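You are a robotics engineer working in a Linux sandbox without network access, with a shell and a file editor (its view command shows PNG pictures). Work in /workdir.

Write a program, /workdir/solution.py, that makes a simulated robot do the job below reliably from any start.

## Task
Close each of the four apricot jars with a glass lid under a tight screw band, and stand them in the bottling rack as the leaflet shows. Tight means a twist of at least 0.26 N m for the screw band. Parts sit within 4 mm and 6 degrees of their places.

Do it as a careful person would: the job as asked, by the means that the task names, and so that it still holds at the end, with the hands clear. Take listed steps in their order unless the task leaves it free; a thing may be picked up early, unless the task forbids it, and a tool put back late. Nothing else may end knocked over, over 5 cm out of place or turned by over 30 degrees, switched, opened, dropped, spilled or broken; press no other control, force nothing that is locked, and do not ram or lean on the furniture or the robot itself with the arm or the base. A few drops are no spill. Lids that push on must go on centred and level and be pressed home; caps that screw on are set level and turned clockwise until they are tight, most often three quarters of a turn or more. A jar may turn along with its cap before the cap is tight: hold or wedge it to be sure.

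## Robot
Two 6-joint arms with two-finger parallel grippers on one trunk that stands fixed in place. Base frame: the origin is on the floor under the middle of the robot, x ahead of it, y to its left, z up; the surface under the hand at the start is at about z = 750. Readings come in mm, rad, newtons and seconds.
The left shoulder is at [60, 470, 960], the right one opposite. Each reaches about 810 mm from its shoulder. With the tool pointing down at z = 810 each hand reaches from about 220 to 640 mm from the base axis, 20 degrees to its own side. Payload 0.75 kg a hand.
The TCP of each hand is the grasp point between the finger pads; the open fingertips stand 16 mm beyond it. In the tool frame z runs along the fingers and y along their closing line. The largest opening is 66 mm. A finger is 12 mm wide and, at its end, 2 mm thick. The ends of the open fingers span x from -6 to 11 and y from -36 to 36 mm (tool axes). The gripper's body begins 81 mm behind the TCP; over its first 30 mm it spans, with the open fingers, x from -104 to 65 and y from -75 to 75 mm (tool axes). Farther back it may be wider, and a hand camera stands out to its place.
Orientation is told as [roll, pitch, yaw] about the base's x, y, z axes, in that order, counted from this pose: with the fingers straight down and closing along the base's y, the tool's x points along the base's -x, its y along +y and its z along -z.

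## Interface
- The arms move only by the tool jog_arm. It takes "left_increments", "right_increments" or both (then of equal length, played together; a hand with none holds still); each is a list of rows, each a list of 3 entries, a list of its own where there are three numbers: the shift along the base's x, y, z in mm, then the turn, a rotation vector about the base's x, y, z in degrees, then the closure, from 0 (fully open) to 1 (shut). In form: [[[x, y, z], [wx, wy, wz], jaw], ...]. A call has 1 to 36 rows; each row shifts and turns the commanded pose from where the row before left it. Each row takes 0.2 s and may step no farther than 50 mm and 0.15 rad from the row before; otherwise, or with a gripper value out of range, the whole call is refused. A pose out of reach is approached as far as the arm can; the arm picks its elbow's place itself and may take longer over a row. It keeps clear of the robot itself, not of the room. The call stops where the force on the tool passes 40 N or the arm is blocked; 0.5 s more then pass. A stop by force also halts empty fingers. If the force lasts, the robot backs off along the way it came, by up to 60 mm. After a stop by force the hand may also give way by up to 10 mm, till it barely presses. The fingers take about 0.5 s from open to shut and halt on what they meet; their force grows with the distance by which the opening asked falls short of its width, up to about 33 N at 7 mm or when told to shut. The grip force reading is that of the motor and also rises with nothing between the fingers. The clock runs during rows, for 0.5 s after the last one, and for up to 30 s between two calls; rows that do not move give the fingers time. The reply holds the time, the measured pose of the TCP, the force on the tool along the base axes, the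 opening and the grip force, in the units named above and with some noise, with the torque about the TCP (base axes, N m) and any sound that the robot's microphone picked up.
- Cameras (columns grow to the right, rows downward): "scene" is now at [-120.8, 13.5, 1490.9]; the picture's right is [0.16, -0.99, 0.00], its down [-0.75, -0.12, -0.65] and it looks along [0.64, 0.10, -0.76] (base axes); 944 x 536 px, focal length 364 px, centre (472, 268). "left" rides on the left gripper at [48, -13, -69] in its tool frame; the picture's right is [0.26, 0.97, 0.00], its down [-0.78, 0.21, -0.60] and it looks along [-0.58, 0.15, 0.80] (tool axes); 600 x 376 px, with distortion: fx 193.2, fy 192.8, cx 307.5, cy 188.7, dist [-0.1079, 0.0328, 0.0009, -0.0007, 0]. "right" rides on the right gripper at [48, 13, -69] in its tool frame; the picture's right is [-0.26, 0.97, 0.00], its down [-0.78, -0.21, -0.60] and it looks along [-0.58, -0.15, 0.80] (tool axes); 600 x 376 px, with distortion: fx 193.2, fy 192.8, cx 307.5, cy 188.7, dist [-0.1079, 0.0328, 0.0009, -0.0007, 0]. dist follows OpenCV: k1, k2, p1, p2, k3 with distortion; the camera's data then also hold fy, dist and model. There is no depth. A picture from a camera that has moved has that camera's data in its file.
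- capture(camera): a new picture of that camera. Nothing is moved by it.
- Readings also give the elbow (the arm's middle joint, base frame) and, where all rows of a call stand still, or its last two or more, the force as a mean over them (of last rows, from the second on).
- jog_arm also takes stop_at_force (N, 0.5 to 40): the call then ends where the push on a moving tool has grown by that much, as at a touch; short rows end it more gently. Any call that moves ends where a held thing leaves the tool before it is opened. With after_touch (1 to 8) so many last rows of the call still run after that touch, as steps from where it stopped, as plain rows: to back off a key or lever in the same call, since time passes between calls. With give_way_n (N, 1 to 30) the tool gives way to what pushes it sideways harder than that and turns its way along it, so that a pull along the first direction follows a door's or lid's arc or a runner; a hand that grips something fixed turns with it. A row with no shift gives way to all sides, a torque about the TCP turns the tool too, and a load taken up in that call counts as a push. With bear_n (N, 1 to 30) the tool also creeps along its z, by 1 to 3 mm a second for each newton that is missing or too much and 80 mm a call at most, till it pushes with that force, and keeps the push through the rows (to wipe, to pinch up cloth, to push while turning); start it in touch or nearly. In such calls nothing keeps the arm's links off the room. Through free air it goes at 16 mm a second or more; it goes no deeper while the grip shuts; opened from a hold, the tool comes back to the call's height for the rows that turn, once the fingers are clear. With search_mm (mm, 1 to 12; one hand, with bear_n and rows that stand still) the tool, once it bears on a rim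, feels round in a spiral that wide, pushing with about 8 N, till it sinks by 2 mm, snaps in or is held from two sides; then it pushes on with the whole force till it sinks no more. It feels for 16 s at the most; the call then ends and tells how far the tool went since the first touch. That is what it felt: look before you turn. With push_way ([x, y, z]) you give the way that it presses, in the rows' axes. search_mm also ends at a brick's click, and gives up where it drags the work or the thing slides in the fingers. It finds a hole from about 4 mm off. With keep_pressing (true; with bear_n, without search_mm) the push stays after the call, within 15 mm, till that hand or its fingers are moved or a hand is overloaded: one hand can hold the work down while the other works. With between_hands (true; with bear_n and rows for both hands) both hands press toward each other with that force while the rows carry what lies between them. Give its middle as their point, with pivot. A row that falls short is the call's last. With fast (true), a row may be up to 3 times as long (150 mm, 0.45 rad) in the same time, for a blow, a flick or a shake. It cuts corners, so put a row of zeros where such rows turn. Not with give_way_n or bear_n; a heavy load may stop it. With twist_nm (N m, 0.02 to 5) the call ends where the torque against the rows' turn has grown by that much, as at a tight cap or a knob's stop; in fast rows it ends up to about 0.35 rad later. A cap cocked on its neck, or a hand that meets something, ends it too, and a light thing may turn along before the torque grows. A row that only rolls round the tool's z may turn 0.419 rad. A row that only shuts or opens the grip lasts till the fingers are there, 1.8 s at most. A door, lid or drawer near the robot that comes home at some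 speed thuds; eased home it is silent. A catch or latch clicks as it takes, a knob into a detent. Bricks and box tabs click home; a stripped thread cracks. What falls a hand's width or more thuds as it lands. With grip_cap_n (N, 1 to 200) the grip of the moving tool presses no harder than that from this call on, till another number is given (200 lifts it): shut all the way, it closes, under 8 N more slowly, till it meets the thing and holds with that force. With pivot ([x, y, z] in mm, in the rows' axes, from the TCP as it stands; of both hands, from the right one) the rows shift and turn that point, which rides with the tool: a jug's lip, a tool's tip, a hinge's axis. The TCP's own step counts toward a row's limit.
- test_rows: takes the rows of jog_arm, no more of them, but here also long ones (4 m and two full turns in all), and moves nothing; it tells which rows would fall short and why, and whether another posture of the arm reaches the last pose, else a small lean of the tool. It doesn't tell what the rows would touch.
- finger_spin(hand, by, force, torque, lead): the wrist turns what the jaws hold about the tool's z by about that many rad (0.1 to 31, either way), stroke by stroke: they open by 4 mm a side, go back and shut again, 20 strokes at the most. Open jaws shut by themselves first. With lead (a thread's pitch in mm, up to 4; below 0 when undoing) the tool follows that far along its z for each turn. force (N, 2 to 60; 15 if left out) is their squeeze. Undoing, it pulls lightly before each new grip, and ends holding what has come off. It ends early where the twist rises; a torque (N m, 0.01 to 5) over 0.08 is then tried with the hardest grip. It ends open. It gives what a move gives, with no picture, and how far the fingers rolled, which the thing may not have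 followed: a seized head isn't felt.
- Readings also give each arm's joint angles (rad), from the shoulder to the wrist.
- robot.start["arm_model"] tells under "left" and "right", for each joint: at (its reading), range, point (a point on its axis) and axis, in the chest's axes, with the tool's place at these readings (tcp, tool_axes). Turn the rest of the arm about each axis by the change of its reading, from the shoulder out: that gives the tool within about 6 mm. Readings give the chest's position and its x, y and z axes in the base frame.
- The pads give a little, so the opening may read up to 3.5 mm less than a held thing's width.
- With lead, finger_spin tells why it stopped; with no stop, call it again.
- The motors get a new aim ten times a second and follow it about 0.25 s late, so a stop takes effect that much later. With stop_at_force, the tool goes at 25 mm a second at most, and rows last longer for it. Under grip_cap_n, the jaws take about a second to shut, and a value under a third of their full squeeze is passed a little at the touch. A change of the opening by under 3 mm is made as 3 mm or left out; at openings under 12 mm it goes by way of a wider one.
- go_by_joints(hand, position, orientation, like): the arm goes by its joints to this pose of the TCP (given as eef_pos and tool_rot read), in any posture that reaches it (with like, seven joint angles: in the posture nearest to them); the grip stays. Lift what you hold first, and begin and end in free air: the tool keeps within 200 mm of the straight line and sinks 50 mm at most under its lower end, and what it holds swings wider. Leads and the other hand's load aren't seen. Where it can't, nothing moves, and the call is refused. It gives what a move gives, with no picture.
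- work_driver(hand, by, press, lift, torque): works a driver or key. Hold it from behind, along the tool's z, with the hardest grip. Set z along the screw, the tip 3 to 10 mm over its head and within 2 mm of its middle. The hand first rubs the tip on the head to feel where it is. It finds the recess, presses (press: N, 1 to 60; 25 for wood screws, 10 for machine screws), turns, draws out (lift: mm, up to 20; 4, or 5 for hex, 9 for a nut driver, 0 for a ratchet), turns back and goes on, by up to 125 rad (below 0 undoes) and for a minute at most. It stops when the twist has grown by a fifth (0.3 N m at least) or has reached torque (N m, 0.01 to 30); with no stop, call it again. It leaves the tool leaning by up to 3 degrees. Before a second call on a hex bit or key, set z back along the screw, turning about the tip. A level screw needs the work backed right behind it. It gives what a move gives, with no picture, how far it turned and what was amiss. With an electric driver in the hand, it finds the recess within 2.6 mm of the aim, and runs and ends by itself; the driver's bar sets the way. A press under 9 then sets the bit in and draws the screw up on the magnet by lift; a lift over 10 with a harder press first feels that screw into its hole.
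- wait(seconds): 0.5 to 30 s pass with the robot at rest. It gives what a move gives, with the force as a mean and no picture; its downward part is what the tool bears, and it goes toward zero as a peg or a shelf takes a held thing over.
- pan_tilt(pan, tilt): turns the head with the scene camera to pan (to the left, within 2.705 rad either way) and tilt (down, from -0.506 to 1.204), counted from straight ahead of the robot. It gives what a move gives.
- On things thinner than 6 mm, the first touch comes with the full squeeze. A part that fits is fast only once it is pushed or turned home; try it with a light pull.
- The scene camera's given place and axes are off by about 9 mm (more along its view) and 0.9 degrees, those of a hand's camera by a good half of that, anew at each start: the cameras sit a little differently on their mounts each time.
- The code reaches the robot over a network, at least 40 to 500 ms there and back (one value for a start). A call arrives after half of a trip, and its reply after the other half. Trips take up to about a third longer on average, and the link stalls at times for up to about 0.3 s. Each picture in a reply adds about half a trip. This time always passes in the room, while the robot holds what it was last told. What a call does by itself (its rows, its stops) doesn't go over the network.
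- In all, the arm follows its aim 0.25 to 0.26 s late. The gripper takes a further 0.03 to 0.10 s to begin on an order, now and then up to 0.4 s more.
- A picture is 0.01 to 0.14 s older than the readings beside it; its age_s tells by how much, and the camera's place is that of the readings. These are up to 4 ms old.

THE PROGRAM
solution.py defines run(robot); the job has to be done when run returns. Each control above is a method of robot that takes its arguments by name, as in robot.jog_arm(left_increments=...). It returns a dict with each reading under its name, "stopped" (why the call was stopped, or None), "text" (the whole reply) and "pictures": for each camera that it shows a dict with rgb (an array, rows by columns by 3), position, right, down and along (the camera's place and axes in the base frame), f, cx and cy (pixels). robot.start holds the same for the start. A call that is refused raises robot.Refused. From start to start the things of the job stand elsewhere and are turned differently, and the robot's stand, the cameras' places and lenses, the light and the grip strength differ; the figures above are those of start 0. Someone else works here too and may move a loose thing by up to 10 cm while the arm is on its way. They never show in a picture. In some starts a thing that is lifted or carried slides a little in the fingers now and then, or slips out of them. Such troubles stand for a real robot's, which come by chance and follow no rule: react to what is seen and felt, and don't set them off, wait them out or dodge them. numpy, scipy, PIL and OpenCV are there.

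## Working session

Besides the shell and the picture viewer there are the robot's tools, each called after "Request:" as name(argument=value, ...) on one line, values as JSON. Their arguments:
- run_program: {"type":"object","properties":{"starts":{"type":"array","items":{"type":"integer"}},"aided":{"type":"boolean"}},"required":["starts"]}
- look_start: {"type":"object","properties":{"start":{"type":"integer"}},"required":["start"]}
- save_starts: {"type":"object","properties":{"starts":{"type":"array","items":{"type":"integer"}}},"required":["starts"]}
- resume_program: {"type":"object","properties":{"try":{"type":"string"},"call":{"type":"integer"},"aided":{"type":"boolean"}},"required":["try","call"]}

Start 0 reads:
clock: 0.0
left_eef_pos: [346.4, 73.3, 974.3]
left_tool_rot: [0.011, 0.007, -0.002]
left_wrist_force: [0.8, 0.0, 0.4]
left_wrist_torque: [0.03, 0.03, 0.03]
left_grip_width: 66.1
left_finger_force: 0.2
left_joint angles: [0.946, 0.487, 0.0, 1.162, 0.0, 1.508, 0.944]
left_elbow: [173.0, 314.1, 1197.0]
right_eef_pos: [407.4, -306.4, 1017.6]
right_tool_rot: [-0.005, 0.009, 0.002]
right_wrist_force: [0.2, 0.8, -0.7]
right_wrist_torque: [-0.01, -0.03, -0.04]
right_grip_width: 66.1
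right_finger_force: 0.0
right_joint angles: [0.442, 0.096, 0.0, 1.593, 0.0, 1.463, 0.438]
right_elbow: [140.0, -431.8, 1253.0]
chest position: [-0.0, 0.1, 959.9]
chest axes: [[1.0, 0.0, 0.0], [0.0, 1.0, 0.0], [0.0, 0.0, 1.0]]
head pan, tilt: [0.157, 0.866]
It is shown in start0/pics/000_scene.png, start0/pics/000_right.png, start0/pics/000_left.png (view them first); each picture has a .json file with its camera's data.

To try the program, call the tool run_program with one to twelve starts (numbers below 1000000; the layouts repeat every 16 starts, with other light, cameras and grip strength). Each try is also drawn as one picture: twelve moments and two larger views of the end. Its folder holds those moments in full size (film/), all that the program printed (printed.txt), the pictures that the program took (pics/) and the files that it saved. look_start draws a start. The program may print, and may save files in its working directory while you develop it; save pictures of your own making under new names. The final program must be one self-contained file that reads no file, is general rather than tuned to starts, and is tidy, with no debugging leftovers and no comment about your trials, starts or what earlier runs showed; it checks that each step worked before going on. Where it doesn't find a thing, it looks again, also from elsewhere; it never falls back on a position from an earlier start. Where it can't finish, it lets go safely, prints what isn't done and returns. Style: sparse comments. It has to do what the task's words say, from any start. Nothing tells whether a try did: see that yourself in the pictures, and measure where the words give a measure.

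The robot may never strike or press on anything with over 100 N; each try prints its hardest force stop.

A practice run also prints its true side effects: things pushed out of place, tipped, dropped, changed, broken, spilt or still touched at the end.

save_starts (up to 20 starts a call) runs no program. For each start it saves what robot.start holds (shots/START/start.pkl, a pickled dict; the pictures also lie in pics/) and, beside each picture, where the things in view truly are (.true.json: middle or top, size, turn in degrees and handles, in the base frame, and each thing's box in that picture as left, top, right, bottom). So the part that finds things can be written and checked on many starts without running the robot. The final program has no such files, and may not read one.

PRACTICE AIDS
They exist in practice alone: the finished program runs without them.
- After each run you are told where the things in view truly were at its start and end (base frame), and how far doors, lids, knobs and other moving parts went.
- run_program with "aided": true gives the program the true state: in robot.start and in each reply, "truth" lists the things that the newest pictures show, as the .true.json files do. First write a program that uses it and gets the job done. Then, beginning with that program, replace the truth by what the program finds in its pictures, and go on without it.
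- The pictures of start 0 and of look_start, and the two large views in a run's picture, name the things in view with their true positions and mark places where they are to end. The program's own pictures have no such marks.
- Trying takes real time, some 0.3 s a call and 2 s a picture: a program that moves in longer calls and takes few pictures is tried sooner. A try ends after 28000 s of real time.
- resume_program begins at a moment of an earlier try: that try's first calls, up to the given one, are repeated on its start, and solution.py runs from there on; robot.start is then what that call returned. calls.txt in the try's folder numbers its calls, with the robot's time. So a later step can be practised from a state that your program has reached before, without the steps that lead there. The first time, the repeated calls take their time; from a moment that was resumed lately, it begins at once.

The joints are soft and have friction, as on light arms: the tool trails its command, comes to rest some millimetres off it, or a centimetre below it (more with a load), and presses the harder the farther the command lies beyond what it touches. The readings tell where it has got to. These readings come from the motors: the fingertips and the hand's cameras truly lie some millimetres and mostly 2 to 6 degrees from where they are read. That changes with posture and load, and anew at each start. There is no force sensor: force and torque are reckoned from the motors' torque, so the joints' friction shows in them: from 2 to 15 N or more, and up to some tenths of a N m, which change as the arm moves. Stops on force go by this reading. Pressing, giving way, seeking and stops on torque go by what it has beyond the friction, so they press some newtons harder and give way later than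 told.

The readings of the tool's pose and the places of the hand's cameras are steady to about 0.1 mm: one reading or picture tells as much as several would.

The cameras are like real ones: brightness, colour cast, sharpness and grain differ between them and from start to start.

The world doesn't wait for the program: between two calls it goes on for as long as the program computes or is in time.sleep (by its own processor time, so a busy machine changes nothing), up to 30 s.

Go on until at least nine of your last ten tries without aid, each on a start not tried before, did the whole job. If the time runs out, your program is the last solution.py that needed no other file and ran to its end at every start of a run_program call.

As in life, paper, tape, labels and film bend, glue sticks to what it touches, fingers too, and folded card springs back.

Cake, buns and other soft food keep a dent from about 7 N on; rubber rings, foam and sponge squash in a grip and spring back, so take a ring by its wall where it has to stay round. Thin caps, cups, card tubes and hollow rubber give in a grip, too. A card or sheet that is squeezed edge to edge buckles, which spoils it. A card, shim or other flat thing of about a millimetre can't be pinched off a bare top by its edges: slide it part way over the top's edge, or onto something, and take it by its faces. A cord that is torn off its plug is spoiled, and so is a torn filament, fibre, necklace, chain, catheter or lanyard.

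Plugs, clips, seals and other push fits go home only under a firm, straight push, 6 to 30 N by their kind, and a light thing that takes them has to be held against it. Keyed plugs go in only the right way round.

```bash
cd /workdir; ls -laR . | head -60; nproc; free -g; python3 -c "import cv2, numpy, scipy; print(cv2.__version__, numpy.__version__, scipy.__version__)"; cat start0/pics/*.json
```

```text
.:
total 16
drwxr-xr-x  4 agent agent 4096 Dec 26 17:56 .
drwxr-xr-x 22 root  root  4096 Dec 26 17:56 ..
drwxr-xr-x  2 agent agent 4096 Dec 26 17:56 pics
drwxr-xr-x  3 agent agent 4096 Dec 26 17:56 start0

./pics:
total 8
drwxr-xr-x 2 agent agent 4096 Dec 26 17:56 .
drwxr-xr-x 4 agent agent 4096 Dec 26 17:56 ..

./start0:
total 12
drwxr-xr-x 3 agent agent 4096 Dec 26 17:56 .
drwxr-xr-x 4 agent agent 4096 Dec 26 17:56 ..
drwxr-xr-x 2 agent agent 4096 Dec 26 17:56 pics

./start0/pics:
total 1392
drwxr-xr-x 2 agent agent   4096 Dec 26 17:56 .
drwxr-xr-x 3 agent agent   4096 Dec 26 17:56 ..
-rw-r--r-- 1 agent agent    272 Jan  1  1970 000_left.json
-rw-r--r-- 1 agent agent 323656 Jan  1  1970 000_left.png
-rw-r--r-- 1 agent agent    276 Jan  1  1970 000_right.json
-rw-r--r-- 1 agent agent 269817 Jan  1  1970 000_right.png
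-rw-r--r-- 1 agent agent    196 Jan  1  1970 000_scene.json
-rw-r--r-- 1 agent agent 803098 Jan  1  1970 000_scene.png
2
               total        used        free      shared  buff/cache   available
Mem:               3           0           3           0           0           3
Swap:              0           0           0
4.12.0 2.3.5 1.16.1
{"position": [299.6, 59.7, 1044.8], "right": [-0.2544, 0.967, 0.0144], "down": [0.7807, 0.1965, 0.5932], "along": [0.5707, 0.1621, -0.805], "f": 193.2, "cx": 307.5, "cy": 188.7, "fy": 192.8, "dist": [-0.1079, 0.0328, 0.0009, -0.0007, 0], "model": "radial", "age_s": 0.124}{"position": [360.1, -291.9, 1087.5], "right": [0.2549, 0.9669, -0.0058], "down": [0.7814, -0.2025, 0.5902], "along": [0.5696, -0.155, -0.8072], "f": 193.2, "cx": 307.5, "cy": 188.7, "fy": 192.8, "dist": [-0.1079, 0.0328, 0.0009, -0.0007, 0], "model": "radial", "age_s": 0.11}{"position": [-120.8, 13.5, 1490.9], "right": [0.1558, -0.9878, 0.0], "down": [-0.7526, -0.1187, -0.6477], "along": [0.6397, 0.1009, -0.7619], "f": 364.2, "cx": 472.0, "cy": 268.0, "age_s": 0.123}
```

View /workdir/start0/pics/000_scene.png

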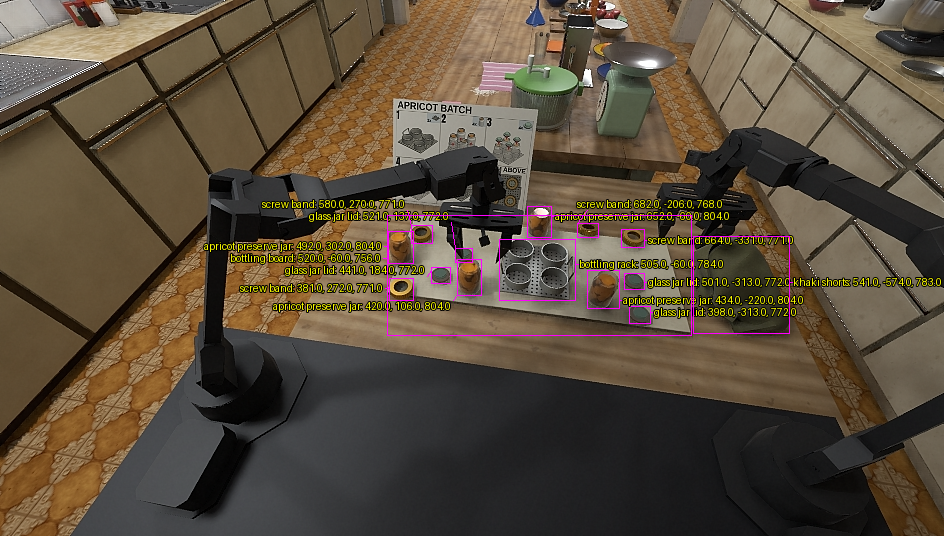

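View /workdir/start0/pics/000_left.png

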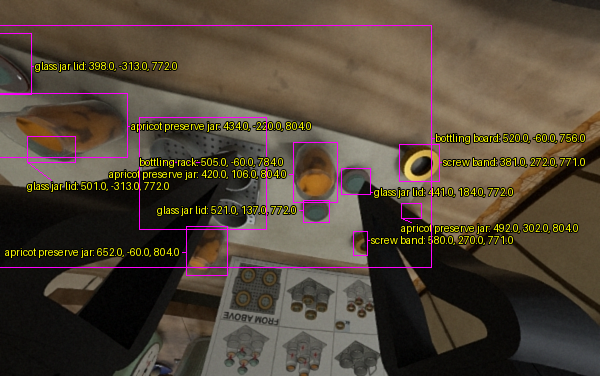

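View /workdir/start0/pics/000_right.png

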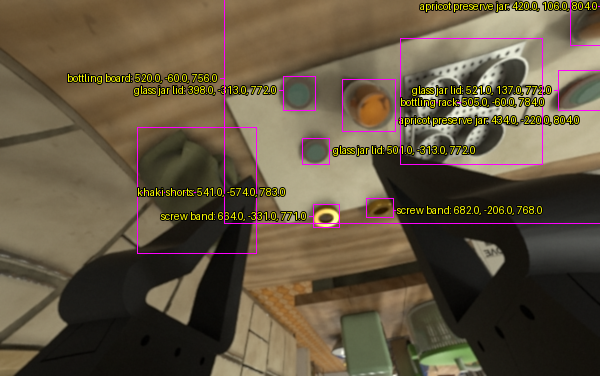

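Request:
save_starts(starts=[0,1,2,3,4,5,6,7,8,9,10,11,12,13,14,15])

```text
shots/0: start.pkl, pics/000_scene.true.json, pics/000_right.true.json, pics/000_left.true.json
shots/1: start.pkl, pics/000_scene.true.json, pics/000_right.true.json, pics/000_left.true.json
shots/2: start.pkl, pics/000_scene.true.json, pics/000_right.true.json, pics/000_left.true.json
shots/3: start.pkl, pics/000_scene.true.json, pics/000_right.true.json, pics/000_left.true.json
shots/4: start.pkl, pics/000_scene.true.json, pics/000_right.true.json, pics/000_left.true.json
shots/5: start.pkl, pics/000_scene.true.json, pics/000_right.true.json, pics/000_left.true.json
shots/6: start.pkl, pics/000_scene.true.json, pics/000_right.true.json, pics/000_left.true.json
shots/7: start.pkl, pics/000_scene.true.json, pics/000_right.true.json, pics/000_left.true.json
shots/8: start.pkl, pics/000_scene.true.json, pics/000_right.true.json, pics/000_left.true.json
shots/9: start.pkl, pics/000_scene.true.json, pics/000_right.true.json, pics/000_left.true.json
shots/10: start.pkl, pics/000_scene.true.json, pics/000_right.true.json, pics/000_left.true.json
shots/11: start.pkl, pics/000_scene.true.json, pics/000_right.true.json, pics/000_left.true.json
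shots/12: start.pkl, pics/000_scene.true.json, pics/000_right.true.json, pics/000_left.true.json
shots/13: start.pkl, pics/000_scene.true.json, pics/000_right.true.json, pics/000_left.true.json
shots/14: start.pkl, pics/000_scene.true.json, pics/000_right.true.json, pics/000_left.true.json
shots/15: start.pkl, pics/000_scene.true.json, pics/000_right.true.json, pics/000_left.true.json
```

Request:
look_start(start=1)

```text
clock: 0.0
left_eef_pos: [350.6, 51.1, 974.2]
left_tool_rot: [0.011, 0.007, -0.002]
left_wrist_force: [0.5, -0.5, 0.3]
left_wrist_torque: [0.03, 0.04, 0.01]
left_grip_width: 65.9
left_finger_force: 0.0
left_joint angles: [0.965, 0.571, 0.0, 1.021, 0.0, 1.562, 0.962]
left_elbow: [181.1, 295.9, 1179.9]
right_eef_pos: [393.3, -290.0, 997.1]
right_tool_rot: [-0.005, 0.01, 0.002]
right_wrist_force: [-0.7, 0.4, -0.8]
right_wrist_torque: [-0.03, -0.04, 0.02]
right_grip_width: 65.9
right_finger_force: 0.0
right_joint angles: [0.496, 0.091, 0.0, 1.669, 0.0, 1.393, 0.494]
right_elbow: [136.1, -429.1, 1252.8]
chest position: [-0.0, 0.2, 959.9]
chest axes: [[1.0, 0.0, 0.0], [0.0, 1.0, 0.0], [0.0, 0.0, 1.0]]
head pan, tilt: [0.016, 0.712]
pictures: runs/002_start1/pics/000_scene.png, runs/002_start1/pics/000_right.png, runs/002_start1/pics/000_left.png
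```

```bash
cd /workdir; ls -R shots/0 runs; cat shots/0/pics/000_scene.true.json; python3 -c "
import pickle
d=pickle.load(open('shots/0/start.pkl','rb'))
for k,v in d.items():
    if k=='pictures':
        for c,p in v.items(): print(c,{a:(b if a!='rgb' else b.shape) for a,b in p.items()})
    else: print(k,repr(v))
"
```

```text
runs:
002_start1

runs/002_start1:
pics

runs/002_start1/pics:
000_left.json
000_left.png
000_right.json
000_right.png
000_scene.json
000_scene.png

shots/0:
pics
start.pkl

shots/0/pics:
000_left.json
000_left.png
000_left.true.json
000_right.json
000_right.png
000_right.true.json
000_scene.json
000_scene.png
000_scene.true.json
{"time_s": 0.0, "things": [{"name": "apricot preserve jar", "centre": [492.0, 302.0, 804.0], "size": [58.0, 58.0, 84.0], "yaw": -167.0, "tilt": 0, "foot_top_z": [762.0, 846.0], "box": [388, 231, 413, 263]}, {"name": "glass jar lid", "centre": [521.0, 137.0, 772.0], "size": [49.0, 49.0, 20.0], "yaw": 156.0, "tilt": 0, "foot_top_z": [762.0, 782.0], "box": [455, 248, 472, 262]}, {"name": "apricot preserve jar", "centre": [652.0, -60.0, 804.0], "size": [58.0, 58.0, 84.0], "yaw": 72.0, "tilt": 0, "foot_top_z": [762.0, 846.0], "box": [527, 206, 551, 237]}, {"name": "glass jar lid", "centre": [398.0, -313.0, 772.0], "size": [49.0, 49.0, 20.0], "yaw": -3.0, "tilt": 0, "foot_top_z": [762.0, 782.0], "box": [629, 306, 650, 323]}, {"name": "apricot preserve jar", "centre": [420.0, 106.0, 804.0], "size": [58.0, 58.0, 84.0], "yaw": -159.0, "tilt": 0, "foot_top_z": [762.0, 846.0], "box": [457, 259, 481, 295]}, {"name": "glass jar lid", "centre": [441.0, 184.0, 772.0], "size": [49.0, 49.0, 20.0], "yaw": -3.0, "tilt": 0, "foot_top_z": [762.0, 782.0], "box": [431, 267, 450, 283]}, {"name": "apricot preserve jar", "centre": [434.0, -220.0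, 804.0], "size": [58.0, 58.0, 84.0], "yaw": 111.0, "tilt": 0, "foot_top_z": [762.0, 846.0], "box": [587, 270, 619, 308]}, {"name": "glass jar lid", "centre": [501.0, -313.0, 772.0], "size": [49.0, 49.0, 20.0], "yaw": 86.0, "tilt": 0, "foot_top_z": [762.0, 782.0], "box": [624, 273, 644, 289]}, {"name": "screw band", "centre": [580.0, 270.0, 771.0], "size": [57.0, 57.0, 18.0], "yaw": -90.0, "tilt": 0, "foot_top_z": [762.0, 780.0], "box": [411, 225, 432, 243]}, {"name": "screw band", "centre": [682.0, -206.0, 768.0], "size": [57.0, 57.0, 18.0], "yaw": 56.0, "tilt": 19, "foot_top_z": [746.0, 789.0], "box": [577, 223, 598, 237]}, {"name": "screw band", "centre": [381.0, 272.0, 771.0], "size": [57.0, 57.0, 18.0], "yaw": -125.0, "tilt": 0, "foot_top_z": [762.0, 780.0], "box": [389, 278, 413, 300]}, {"name": "screw band", "centre": [664.0, -331.0, 771.0], "size": [57.0, 57.0, 18.0], "yaw": -120.0, "tilt": 0, "foot_top_z": [762.0, 780.0], "box": [621, 229, 644, 247]}, {"name": "bottling rack", "centre": [505.0, -60.0, 784.0], "size": [191.0, 176.0, 44.0], "yaw": -90.0, "tilt": 0, "foot_top_z": [762.0, 806.0], "box": [499, 239, 575, 300]}, {"name": "bottling board", "centre": [520.0, -60.0, 756.0], "size": [740.0, 300.0, 12.0], "yaw": -90.0, "tilt": 0, "foot_top_z": [750.0, 762.0], "box": [387, 215, 691, 335]}, {"name": "khaki shorts", "centre": [541.0, -574.0, 783.0], "corners": [[392.0, -536.0, 752.0], [417.0, -655.0, 753.0], [646.0, -629.0, 751.0], [615.0, -481.0, 784.0]], "top_z": 865.0, "own_corners": [[551.0, -528.0, 751.0], [422.0, -537.0, 751.0], [423.0, -641.0, 756.0], [571.0, -667.0, 752.0]], "lies_open": 0.18, "neck": [465.0, -594.0, 751.0], "box": [693, 236, 789, 333]}]}stopped None
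text 'clock: 0.0\nleft_eef_pos: [346.4, 73.3, 974.3]\nleft_tool_rot: [0.011, 0.007, -0.002]\nleft_wrist_force: [0.8, 0.0, 0.4]\nleft_wrist_torque: [0.03, 0.03, 0.03]\nleft_grip_width: 66.1\nleft_finger_force: 0.2\nleft_joint angles: [0.946, 0.487, 0.0, 1.162, 0.0, 1.508, 0.944]\nleft_elbow: [173.0, 314.1, 1197.0]\nright_eef_pos: [407.4, -306.4, 1017.6]\nright_tool_rot: [-0.005, 0.009, 0.002]\nright_wrist_force: [0.2, 0.8, -0.7]\nright_wrist_torque: [-0.01, -0.03, -0.04]\nright_grip_width: 66.1\nright_finger_force: 0.0\nright_joint angles: [0.442, 0.096, 0.0, 1.593, 0.0, 1.463, 0.438]\nright_elbow: [140.0, -431.8, 1253.0]\nchest position: [-0.0, 0.1, 959.9]\nchest axes: [[1.0, 0.0, 0.0], [0.0, 1.0, 0.0], [0.0, 0.0, 1.0]]\nhead pan, tilt: [0.157, 0.866]'
clock 0.0
left_eef_pos [346.4, 73.3, 974.3]
left_tool_rot [0.011, 0.007, -0.002]
left_wrist_force [0.8, 0.0, 0.4]
left_wrist_torque [0.03, 0.03, 0.03]
left_grip_width 66.1
left_finger_force 0.2
left_joint angles [0.946, 0.487, 0.0, 1.162, 0.0, 1.508, 0.944]
left_elbow [173.0, 314.1, 1197.0]
right_eef_pos [407.4, -306.4, 1017.6]
right_tool_rot [-0.005, 0.009, 0.002]
right_wrist_force [0.2, 0.8, -0.7]
right_wrist_torque [-0.01, -0.03, -0.04]
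right_grip_width 66.1
right_finger_force 0.0
right_joint angles [0.442, 0.096, 0.0, 1.593, 0.0, 1.463, 0.438]
right_elbow [140.0, -431.8, 1253.0]
chest position [-0.0, 0.1, 959.9]
chest axes [[1.0, 0.0, 0.0], [0.0, 1.0, 0.0], [0.0, 0.0, 1.0]]
head pan, tilt [0.157, 0.866]
scene {'position': array([-120.8,   13.5, 1490.9]), 'right': array([ 0.1558, -0.9878,  0.    ]), 'down': array([-0.7526, -0.1187, -0.6477]), 'along': array([ 0.6397,  0.1009, -0.7619]), 'f': 364.2, 'cx': 472.0, 'cy': 268.0, 'age_s': 0.123, 'rgb': (536, 944, 3)}
right {'position': array([ 360.1, -291.9, 1087.5]), 'right': array([ 0.2549,  0.9669, -0.0058]), 'down': array([ 0.7814, -0.2025,  0.5902]), 'along': array([ 0.5696, -0.155 , -0.8072]), 'f': 193.2, 'cx': 307.5, 'cy': 188.7, 'fy': 192.8, 'dist': array([-0.1079,  0.0328,  0.0009, -0.0007,  0.    ]), 'model': 'radial', 'age_s': 0.11, 'rgb': (376, 600, 3)}
left {'position': array([ 299.6,   59.7, 1044.8]), 'right': array([-0.2544,  0.967 ,  0.0144]), 'down': array([0.7807, 0.1965, 0.5932]), 'along': array([ 0.5707,  0.1621, -0.805 ]), 'f': 193.2, 'cx': 307.5, 'cy': 188.7, 'fy': 192.8, 'dist': array([-0.1079,  0.0328,  0.0009, -0.0007,  0.    ]), 'model': 'radial', 'age_s': 0.124, 'rgb': (376, 600, 3)}
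arm_model {'left': {'at': [0.94544, 0.4866, 0.0, 1.16169, 0.00052, 1.50727, 0.9437], 'range': [[-3.05433, 3.05433], [-1.81514, 1.22173], [0.0, 0.0], [0.03491, 3.10669], [-3.05433, 3.05433], [-1.8326, 2.19911], [-3.05433, 3.05433]], 'point': [[60.0, 470.0, -48.0], [60.0, 470.0, 0.0], [60.0, 470.0, 0.0], [172.9, 313.6, 237.3], [289.6, 151.9, 221.9], [348.0, 71.1, 214.1], [347.1, 72.2, 109.4]], 'axis': [[0.0, 0.0, -1.0], [0.8108, 0.5854, 0.0], [0.0, 0.0, 0.0], [0.8108, 0.5854, 0.0], [-0.5836, 0.8083, 0.0773], [0.8107, 0.5854, -0.0006], [0.0085, -0.0109, 0.9999]], 'slides': [False, False, False, False, False, False, False], 'tcp': [346.4, 73.3, 14.4], 'tool_axes': [[-1.0, 0.001, 0.0078], [0.0011, 0.9999, 0.0109], [-0.0077, 0.0109, -0.9999]]}, 'right': {'at': [0.4407, 0.09669, 0.0, 1.59366, -0.00052, 1.46241, 0.43808], 'range': [[-3.05433, 3.05433], [-1.81514, 1.22173], [0.0, 0.0], [0.03491, 3.10669], [-3.05433, 3.05433], [-1.8326, 2.19911], [-3.05433, 3.05433]], 'point': [[60.0, -470.0, -48.1], [60.0, -470.0, 0.0], [60.0, -470.0, 0.0], [139.8, -432.4, 292.9], [319.4, -347.6, 269.0], [409.2, -305.3, 257.1], [408.2, -305.8, 152.4]], 'axis': [[0.0, 0.0, 1.0], [-0.4266, 0.9044, 0.0], [0.0, 0.0, 0.0], [-0.4266, 0.9044, 0.0], [0.898, 0.4236, -0.1192], [-0.4267, 0.9044, -0.0006], [-0.0097, -0.0052, -0.9999]], 'slides': [False, False, False, False, False, False, False], 'tcp': [407.3, -306.3, 57.4], 'tool_axes': [[-1.0, -0.0018, 0.0089], [-0.0019, 1.0, -0.0052], [-0.0089, -0.0052, -0.9999]]}}
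```

View /workdir/runs/002_start1/pics/000_scene.png

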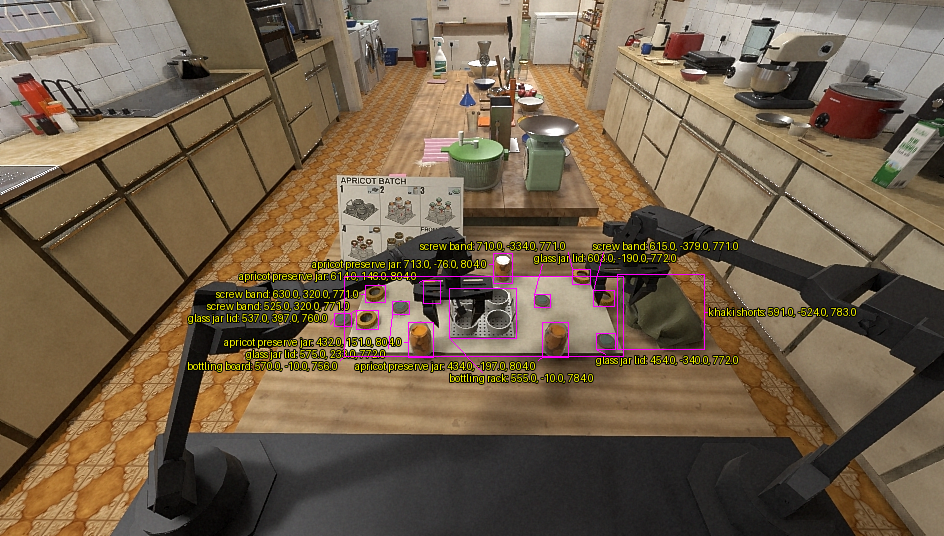

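```bash
cd /workdir; cat > tab.py <<'E'
import json,pickle,sys
for s in range(16):
    d=pickle.load(open(f'shots/{s}/start.pkl','rb'))
    th={}
    for c in ['scene','left','right']:
        for t in json.load(open(f'shots/{s}/pics/000_{c}.true.json'))['things']:
            th[(t['name'],tuple(t['centre']))]=t
    print('==',s,d['left_eef_pos'],d['right_eef_pos'],d['pictures']['scene']['position'],d['pictures']['scene']['f'],d['pictures']['left']['f'],d['text'].split('\n')[-1], d['arm_model']['left']['point'][1])
    by={}
    for k,t in sorted(th.items()):
        by.setdefault(k[0],[]).append(t)
    for n,l in by.items():
        print('   ',n[:12], l[0].get('size'),' '.join('(%d,%d,%d%s%s)'%(*t['centre'],' T%d'%t['tilt'] if t.get('tilt') else '', ' y%d'%t['yaw'] if 'bottl' in n else '') for t in l))
E
python3 tab.py
```

```text
== 0 [346.4, 73.3, 974.3] [407.4, -306.4, 1017.6] [-120.8   13.5 1490.9] 364.2 193.2 head pan, tilt: [0.157, 0.866] [60.0, 470.0, 0.0]
    apricot pres [58.0, 58.0, 84.0] (420,106,804) (434,-220,804) (492,302,804) (652,-60,804)
    bottling boa [740.0, 300.0, 12.0] (520,-60,756 y-90)
    bottling rac [191.0, 176.0, 44.0] (505,-60,784 y-90)
    glass jar li [49.0, 49.0, 20.0] (398,-313,772) (441,184,772) (501,-313,772) (521,137,772)
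    khaki shorts None (541,-574,783)
    screw band [57.0, 57.0, 18.0] (381,272,771) (580,270,771) (664,-331,771) (682,-206,768 T19)
== 1 [350.6, 51.1, 974.2] [393.3, -290.0, 997.1] [-1.0970e+02  1.5000e+00  1.5041e+03] 345.8 193.2 head pan, tilt: [0.016, 0.712] [60.0, 470.0, 0.0]
    apricot pres [58.0, 58.0, 84.0] (432,151,804) (434,-197,804) (614,146,804) (713,-76,804)
    bottling boa [740.0, 300.0, 12.0] (570,-10,756 y-90)
    bottling rac [191.0, 176.0, 44.0] (555,-10,784 y-90)
    glass jar li [49.0, 49.0, 20.0] (454,-340,772) (537,397,760) (575,233,772) (603,-190,772)
    khaki shorts None (591,-524,783)
    screw band [57.0, 57.0, 18.0] (525,320,771) (615,-379,771) (630,320,771) (710,-334,771)
== 2 [261.1, 127.2, 1101.2] [342.9, -87.4, 1040.4] [-130.8    9.  1482.3] 368.6 193.2 head pan, tilt: [0.117, 0.997] [60.0, 470.0, 0.0]
    apricot pres [58.0, 58.0, 84.0] (378,325,804) (556,-89,804) (618,385,804) (661,122,804)
    bottling boa [740.0, 300.0, 12.0] (520,140,756 y-90)
    bottling rac [191.0, 176.0, 44.0] (505,140,784 y-90)
    glass jar li [49.0, 49.0, 20.0] (384,437,772) (387,-11,772) (533,396,772) (601,-178,772)
    khaki shorts None (541,-374,783)
    screw band [57.0, 57.0, 18.0] (402,-209,771) (424,524,767 T18) (509,-194,771) (580,470,771)
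== 3 [277.9, 85.2, 1052.4] [263.2, -121.8, 1078.9] [-114.1    5.7 1504.7] 330.7 193.2 head pan, tilt: [0.061, 0.735] [60.0, 470.0, 0.0]
    apricot pres [58.0, 58.0, 84.0] (475,-70,804) (475,250,804) (636,257,804) (667,-163,804)
    bottling boa [740.0, 300.0, 12.0] (520,90,756 y-90)
    bottling rac [191.0, 176.0, 44.0] (505,90,784 y-90)
    glass jar li [49.0, 49.0, 20.0] (463,-155,772) (508,329,772) (573,502,760) (595,-75,772)
    screw band [57.0, 57.0, 18.0] (382,-204,771) (474,457,771) (501,-266,771) (580,420,771)
== 4 [324.9, 141.1, 1051.6] [386.0, -161.0, 975.4] [-116.6   -8.9 1500.8] 383.9 193.2 head pan, tilt: [-0.098, 0.777] [60.0, 470.0, 0.0]
    apricot pres [58.0, 58.0, 84.0] (465,261,804) (490,508,792) (560,-334,789 T73) (702,-156,804)
    bottling boa [740.0, 300.0, 12.0] (570,90,756 y-90)
    bottling rac [191.0, 176.0, 44.0] (555,90,784 y-90)
    glass jar li [49.0, 49.0, 20.0] (452,369,772) (615,505,760) (618,-113,772) (684,-251,772)
    khaki shorts None (590,-425,782)
    screw band [57.0, 57.0, 18.0] (434,-148,771) (486,-266,771) (607,266,771) (630,420,771)
== 5 [351.8, 43.7, 1027.2] [355.6, -297.2, 1040.6] [-124.1  -21.3 1492.8] 423.8 193.2 head pan, tilt: [-0.251, 0.867] [60.0, 470.0, 0.0]
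    apricot pres [58.0, 58.0, 84.0] (444,-198,804) (533,239,804) (546,-244,804) (667,238,804)
    bottling boa [740.0, 300.0, 12.0] (570,-10,756 y-90)
    bottling rac [191.0, 176.0, 44.0] (555,-10,784 y-90)
    glass jar li [49.0, 49.0, 20.0] (442,212,772) (641,415,760) (684,-262,772) (705,-127,772)
    khaki shorts None (591,-524,783)
    screw band [57.0, 57.0, 18.0] (470,337,771) (519,-374,771) (605,-347,771) (630,320,771)
== 6 [346.9, 71.3, 1020.3] [407.8, -344.2, 1062.1] [-118.7    3.3 1496.9] 346.3 193.2 head pan, tilt: [0.037, 0.82] [60.0, 470.0, 0.0]
    apricot pres [58.0, 58.0, 84.0] (392,80,804) (613,252,792) (640,-332,804) (657,-470,804)
    bottling boa [740.0, 300.0, 12.0] (520,-160,756 y-90)
    bottling rac [191.0, 176.0, 44.0] (505,-160,784 y-90)
    glass jar li [49.0, 49.0, 20.0] (385,-383,772) (492,-398,772) (506,-19,772) (580,85,772)
    screw band [57.0, 57.0, 18.0] (488,81,771) (554,-510,771) (580,170,771) (679,-201,768 T20)
== 7 [340.7, 97.2, 1002.7] [353.4, -223.5, 1024.6] [-115.8   -9.  1502.1] 421.8 193.2 head pan, tilt: [-0.098, 0.761] [60.0, 470.0, 0.0]
    apricot pres [58.0, 58.0, 84.0] (502,268,804) (520,360,792) (666,-350,804) (669,-142,804)
    bottling boa [740.0, 300.0, 12.0] (520,-60,756 y-90)
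    bottling rac [191.0, 176.0, 44.0] (505,-60,784 y-90)
    glass jar li [49.0, 49.0, 20.0] (422,353,760) (483,-440,768 T30) (522,-333,772) (552,129,772)
    screw band [57.0, 57.0, 18.0] (376,-239,771) (408,156,771) (580,270,771) (614,-267,771)
== 8 [341.2, 96.4, 1038.5] [354.1, -222.8, 1075.2] [-116.5    7.4 1500.8] 422.3 193.2 head pan, tilt: [0.082, 0.777] [60.0, 470.0, 0.0]
    apricot pres [58.0, 58.0, 84.0] (497,-227,804) (515,410,792) (517,150,804) (537,-342,804)
    bottling boa [740.0, 300.0, 12.0] (520,-10,756 y-90)
    bottling rac [191.0, 176.0, 44.0] (505,-10,784 y-90)
    glass jar li [49.0, 49.0, 20.0] (379,-296,772) (392,203,772) (605,132,772) (654,-172,772)
    screw band [57.0, 57.0, 18.0] (391,-187,771) (464,295,771) (580,320,771) (675,-292,769 T24)
== 9 [391.9, 145.6, 973.9] [325.3, -139.0, 1037.5] [-113.9  -10.7 1505.9] 408.4 193.2 head pan, tilt: [-0.115, 0.721] [60.0, 470.0, 0.0]
    apricot pres [58.0, 58.0, 84.0] (404,207,804) (475,-120,804) (623,242,804) (666,47,804)
    bottling boa [740.0, 300.0, 12.0] (520,40,756 y-90)
    bottling rac [191.0, 176.0, 44.0] (505,40,784 y-90)
    glass jar li [49.0, 49.0, 20.0] (450,-215,772) (501,393,772) (522,293,772) (616,-140,772)
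    screw band [57.0, 57.0, 18.0] (377,-127,771) (389,292,771) (580,370,771) (613,-297,771)
== 10 [337.5, 107.6, 1020.7] [264.6, -118.8, 1073.9] [-119.9   14.4 1496.6] 340.6 193.2 head pan, tilt: [0.164, 0.822] [60.0, 470.0, 0.0]
    apricot pres [58.0, 58.0, 84.0] (392,-139,804) (498,372,804) (513,-76,804) (657,76,804)
    bottling boa [740.0, 300.0, 12.0] (520,90,756 y-90)
    bottling rac [191.0, 176.0, 44.0] (505,90,784 y-90)
    glass jar li [49.0, 49.0, 20.0] (376,157,772) (414,468,768 T33) (514,-210,772) (552,500,760)
    screw band [57.0, 57.0, 18.0] (383,298,771) (580,420,771) (638,-276,771) (655,-53,771)
== 11 [343.6, 86.6, 1000.0] [317.0, -157.7, 1033.6] [-128.3   19.  1486.9] 412.9 193.2 head pan, tilt: [0.237, 0.937] [60.0, 470.0, 0.0]
    apricot pres [58.0, 58.0, 84.0] (379,-158,804) (508,253,804) (607,259,804) (619,-68,804)
    bottling boa [740.0, 300.0, 12.0] (520,90,756 y-90)
    bottling rac [191.0, 176.0, 44.0] (505,90,784 y-90)
    glass jar li [49.0, 49.0, 20.0] (380,278,772) (385,-276,772) (507,466,770 T40) (575,-169,772)
    khaki shorts None (541,-424,783)
    screw band [57.0, 57.0, 18.0] (392,-60,771) (406,403,771) (556,-253,771) (580,420,771)
== 12 [352.8, 28.3, 973.9] [422.1, -355.8, 1055.4] [-115.2   -7.  1503. ] 378.1 193.2 head pan, tilt: [-0.077, 0.754] [60.0, 470.0, 0.0]
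    apricot pres [58.0, 58.0, 84.0] (514,346,792) (526,-374,804) (583,157,804) (654,-69,804)
    bottling boa [740.0, 300.0, 12.0] (520,-60,756 y-90)
    bottling rac [191.0, 176.0, 44.0] (505,-60,784 y-90)
    glass jar li [49.0, 49.0, 20.0] (386,174,772) (469,232,772) (644,-192,772) (658,-264,772)
    khaki shorts None (541,-574,783)
    screw band [57.0, 57.0, 18.0] (390,314,767 T19) (393,-348,771) (580,270,771) (643,-374,771)
== 13 [337.8, 107.4, 1039.9] [270.8, -102.5, 1067.1] [-130.8   22.9 1485.4] 419.0 193.2 head pan, tilt: [0.293, 0.958] [60.0, 470.0, 0.0]
    apricot pres [58.0, 58.0, 84.0] (377,-268,804) (397,486,778 T90) (429,191,804) (457,-105,804)
    bottling boa [740.0, 300.0, 12.0] (520,40,756 y-90)
    bottling rac [191.0, 176.0, 44.0] (505,40,784 y-90)
    glass jar li [49.0, 49.0, 20.0] (494,-285,772) (555,289,772) (618,462,760) (657,-103,772)
    screw band [57.0, 57.0, 18.0] (420,306,771) (561,-111,771) (580,370,771) (660,-184,771)
== 14 [343.1, 89.3, 1040.7] [369.5, -343.3, 1045.0] [-116.8  -12.9 1501.2] 405.9 193.2 head pan, tilt: [-0.141, 0.771] [60.0, 470.0, 0.0]
    apricot pres [58.0, 58.0, 84.0] (434,252,804) (525,-170,804) (548,154,804) (696,-118,804)
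    bottling boa [740.0, 300.0, 12.0] (570,-10,756 y-90)
    bottling rac [191.0, 176.0, 44.0] (555,-10,784 y-90)
    glass jar li [49.0, 49.0, 20.0] (457,165,772) (482,-347,772) (554,367,769 T37) (598,-248,772)
    khaki shorts None (591,-524,783)
    screw band [57.0, 57.0, 18.0] (448,-225,771) (449,342,771) (592,-376,771) (630,320,771)
== 15 [338.5, 104.1, 974.6] [320.4, -151.6, 1044.8] [-129.6    3.6 1482.9] 392.1 193.2 head pan, tilt: [0.045, 0.988] [60.0, 470.0, 0.0]
    apricot pres [58.0, 58.0, 84.0] (567,458,792) (580,200,804) (596,-195,804) (611,-299,804)
    bottling boa [740.0, 300.0, 12.0] (520,40,756 y-90)
    bottling rac [191.0, 176.0, 44.0] (505,40,784 y-90)
    glass jar li [49.0, 49.0, 20.0] (403,-337,769 T38) (440,384,772) (515,-202,772) (526,282,772)
    screw band [57.0, 57.0, 18.0] (383,-189,771) (396,256,771) (504,-316,771) (580,370,771)
```

```bash
cd /workdir; cat > mont.py <<'E'
import cv2,json,numpy as np,sys
ims=[]
for s in range(16):
    im=cv2.imread(f'shots/{s}/pics/000_scene.png')
    t=[t for t in json.load(open(f'shots/{s}/pics/000_scene.true.json'))['things'] if t['name']=='bottling board'][0]
    b=t['box']; cx=(b[0]+b[2])//2; cy=(b[1]+b[3])//2-30
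    c=cv2.getRectSubPix(im,(480,260),(cx,cy))
    c=cv2.resize(c,None,fx=2,fy=2,interpolation=cv2.INTER_CUBIC)
    cv2.putText(c,str(s),(10,30),0,1,(0,255,255),2)
    ims.append(c)
for k in range(4):
    a=ims[4*k:4*k+4]
    cv2.imwrite(f'/tmp/m{k}.png',np.vstack([np.hstack(a[:2]),np.hstack(a[2:])]))
E
python3 mont.py
```

```text
(no output)
```

View /tmp/m1.png

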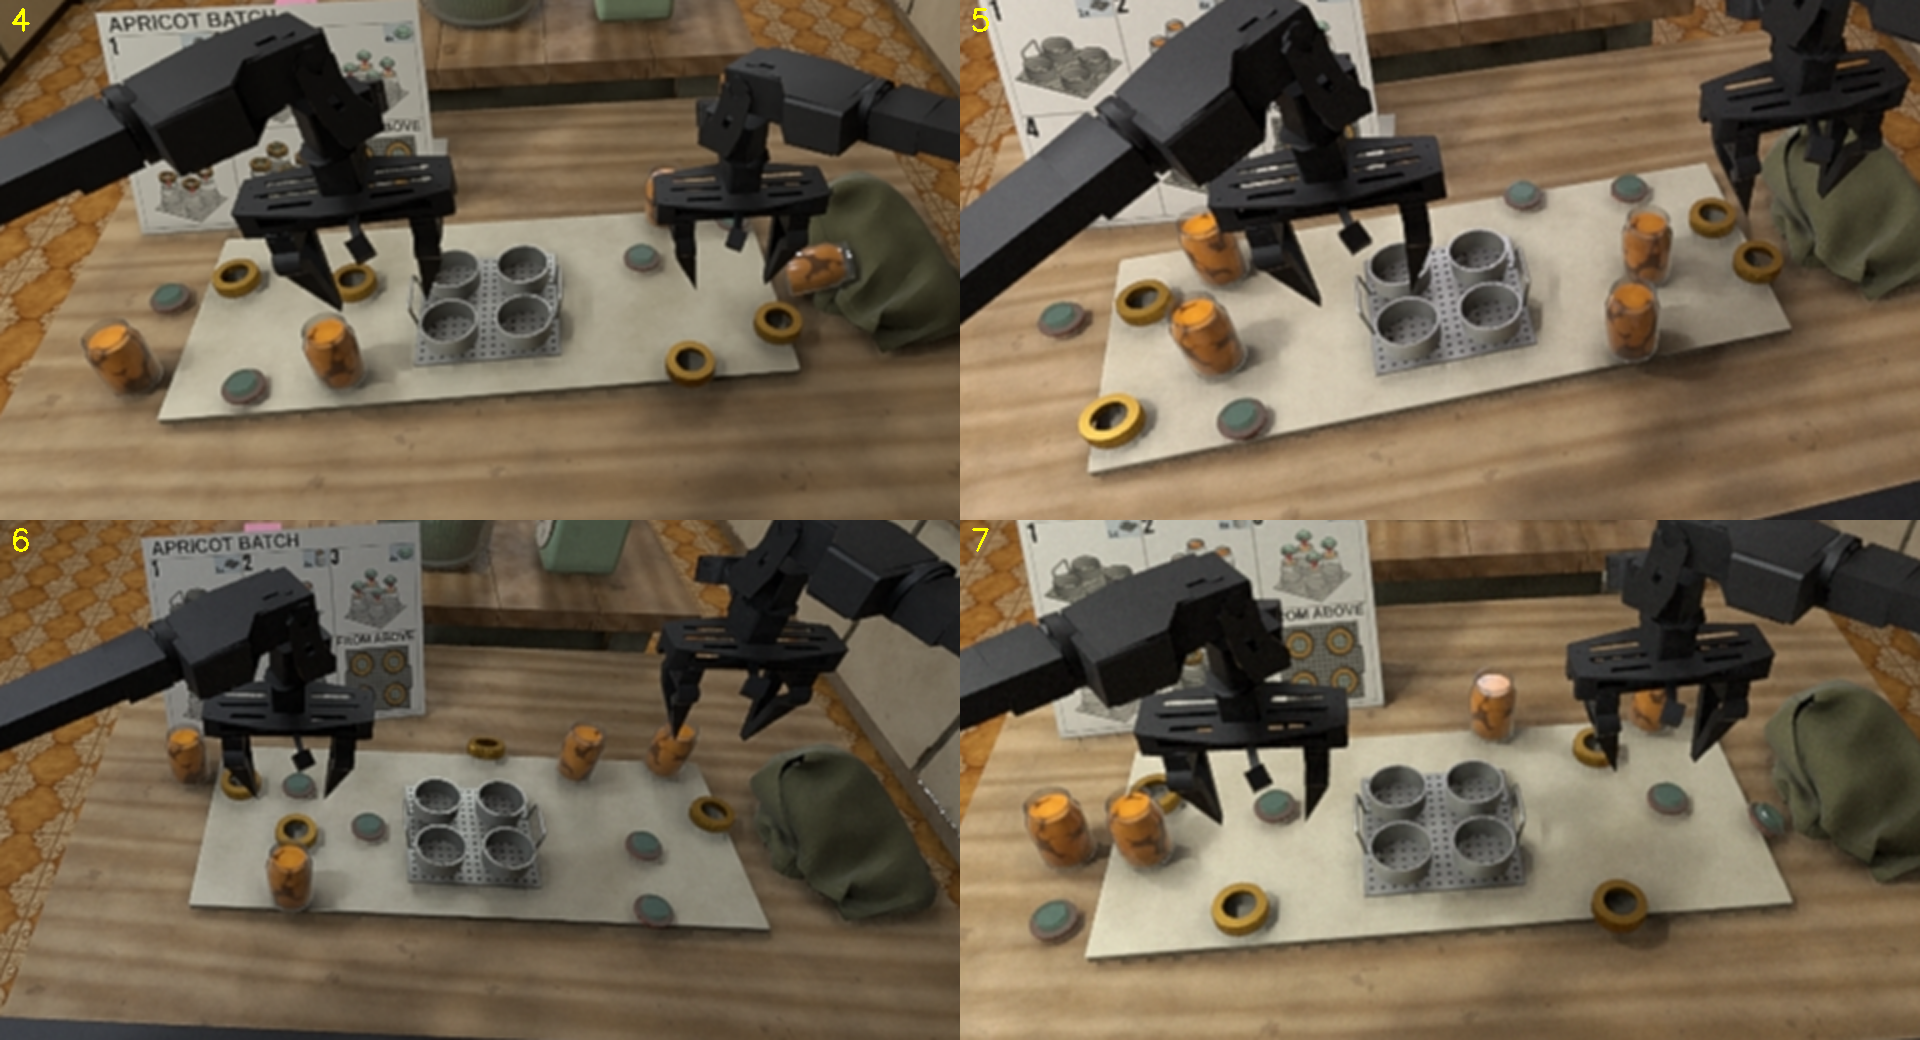

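View /tmp/m3.png

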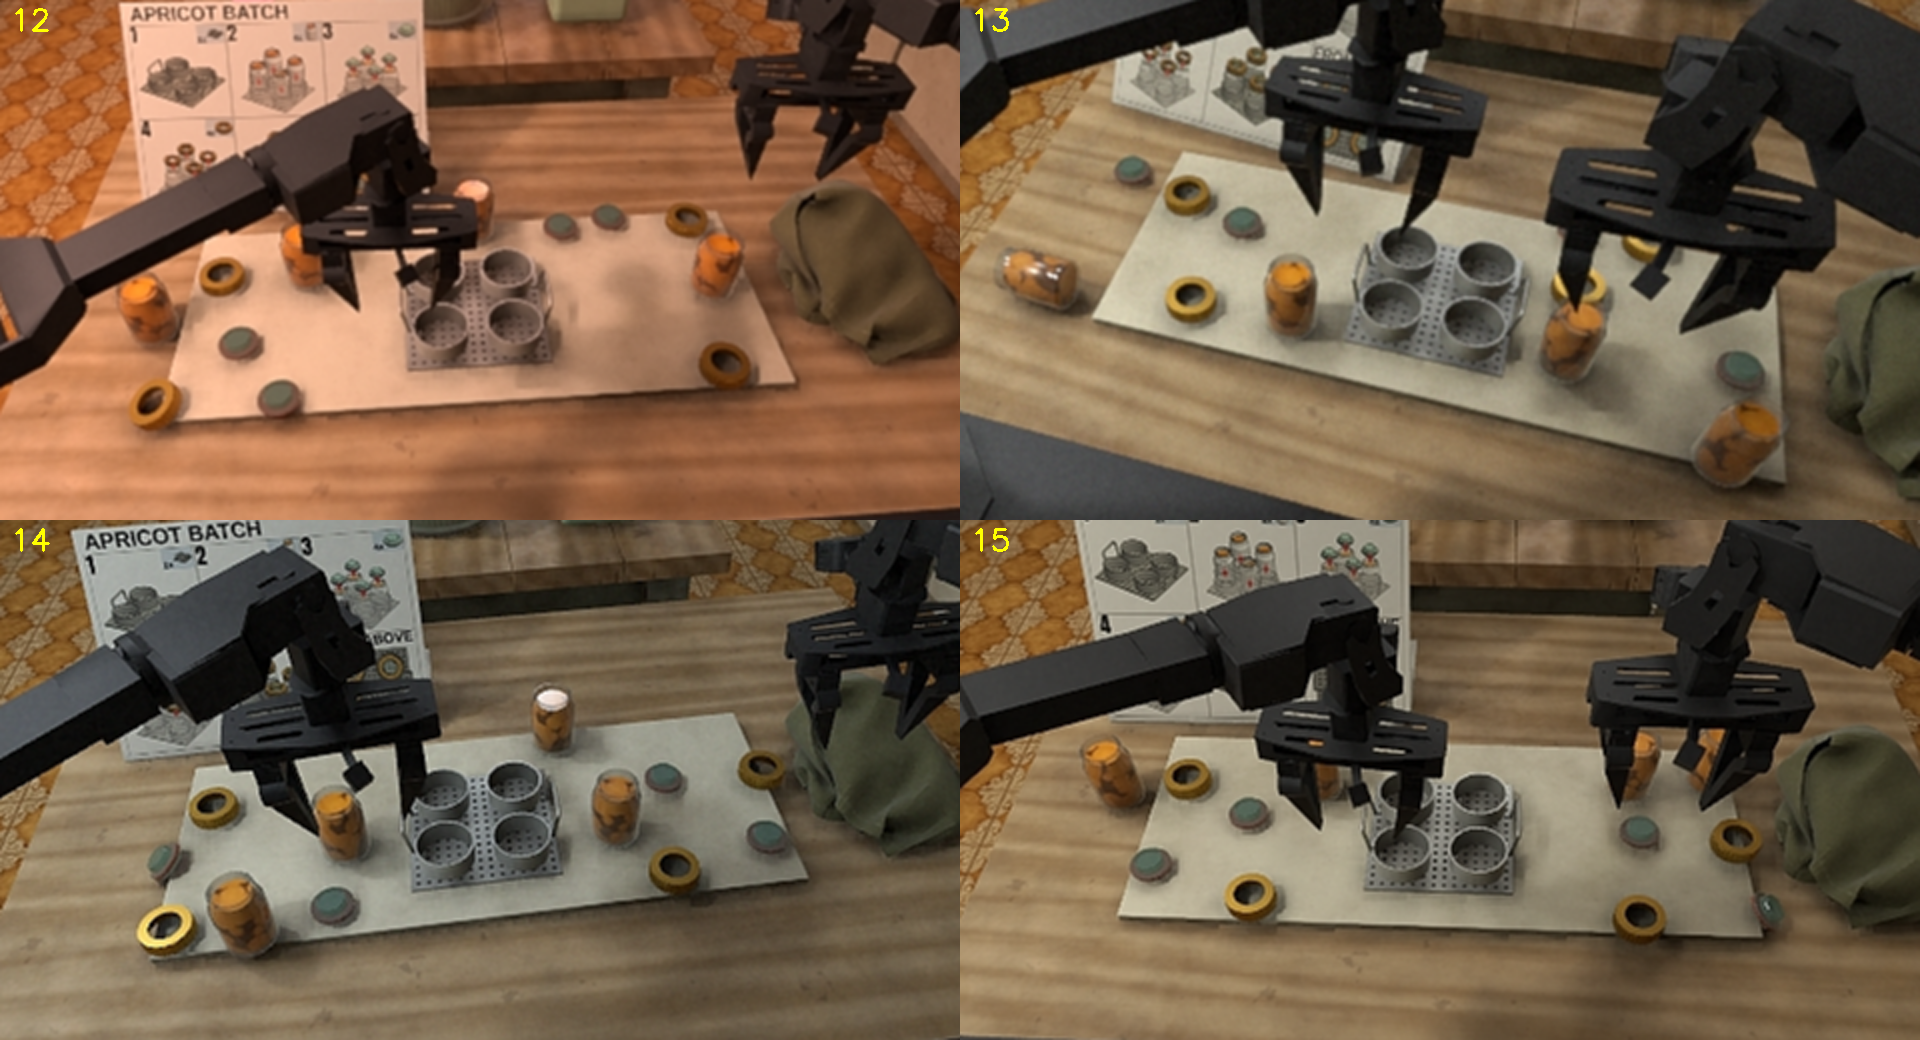

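```bash
cd /workdir; cat > base.py <<'E'
import numpy as np, cv2, time, pickle
from scipy.spatial.transform import Rotation as Rot
R0=np.diag([-1.,1,-1])
def toolR(rpy): return Rot.from_euler('xyz',rpy).as_matrix()@R0
def down(yaw=0,pitch=0,roll=0): return toolR(np.radians([roll,pitch,yaw]))
class Arm:
    def __init__(s,robot,side,st):
        s.r=robot; s.side=side; s.last=st; s.jaw=0.0
        s.cp=s.p.copy(); s.cR=s.R.copy()
    @property
    def p(s): return np.array(s.last[s.side+'_eef_pos'],float)
    @property
    def R(s): return toolR(s.last[s.side+'_tool_rot'])
    def rows(s,p,R,jaw,step=40,ang=0.13,n=None):
        d=np.array(p,float)-s.cp; w=Rot.from_matrix(R@s.cR.T).as_rotvec()
        n=n or max(1,int(np.ceil(max(np.linalg.norm(d)/step,np.linalg.norm(w)/ang))))
        s.cp=np.array(p,float); s.cR=R
        return [[(d/n).tolist(),np.degrees(w/n).tolist(),jaw]]*n
    def jog(s,rows,**k):
        s.last=s.r.jog_arm(**{s.side+'_increments':rows},**k); return s.last
    def go(s,p=None,R=None,jaw=None,step=40,still=0,n=None,**k):
        if jaw is not None: s.jaw=jaw
        rows=s.rows(s.cp if p is None else p,s.cR if R is None else R,s.jaw,step,n=n)+[[[0,0,0],[0,0,0],s.jaw]]*still
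        while rows:
            o=s.jog(rows[:36],**k); rows=rows[36:]
        s.log()
        return o
    def log(s,tag=''):
        o=s.last
        print(tag,s.side,'t',o['clock'],'cmd',s.cp.round(1),'err',(s.p-s.cp).round(1),'rerr',np.degrees(Rot.from_matrix(s.R@s.cR.T).as_rotvec()).round(1),'F',o[s.side+'_wrist_force'],'T',o[s.side+'_wrist_torque'],'w',o[s.side+'_grip_width'],o[s.side+'_finger_force'],o['stopped'],list(o.get('pictures',{})))
E
cat > p1.py <<'E'
def run(robot):
    L=Arm(robot,'left',robot.start); R=Arm(robot,'right',robot.start)
    print(robot.start.keys()); print(robot.start['truth'])
    o=L.go([560,160,1000],down(0,-35)); print(o['text']); print(o.keys())
    o=robot.capture(camera='left'); print(o['text'],o.keys())
    o=L.go([680,160,900],down(0,-50)); o=robot.capture(camera='left')
    o=L.go([700,230,930],down(0,-50)); o=robot.capture(camera='left')
    o=L.go([700,100,930],down(0,-50)); o=robot.capture(camera='left')
    o=L.go([560,160,1000],down(0,0))
    o=L.go([441,184,830],down(0,0)); o=robot.capture(camera='left')
    o=L.go([441,184,900],down(0,0));
    o=L.go([420,106,880],down(0,0)); o=robot.capture(camera='left')
    o=L.go([381,272,900],down(0,0));
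    o=L.go([381,272,810],down(0,0)); o=robot.capture(camera='left')
    o=L.go([381,272,950],down(0,0));
    o=L.go([300,400,1000],down(0,0));
    o=R.go([505,-60,900],down(0,0)); o=robot.capture(camera='right')
    o=R.go([505,-60,850],down(0,0)); o=robot.capture(camera='right')
    o=R.go([505,-60,950],down(0,0))
    o=R.go([300,-450,1000],down(0,0))
    o=robot.pan_tilt(pan=0,tilt=0.85); print(o['text'])
    o=robot.capture(camera='scene')
E
cat base.py p1.py > solution.py
```

```text
(no output)
```

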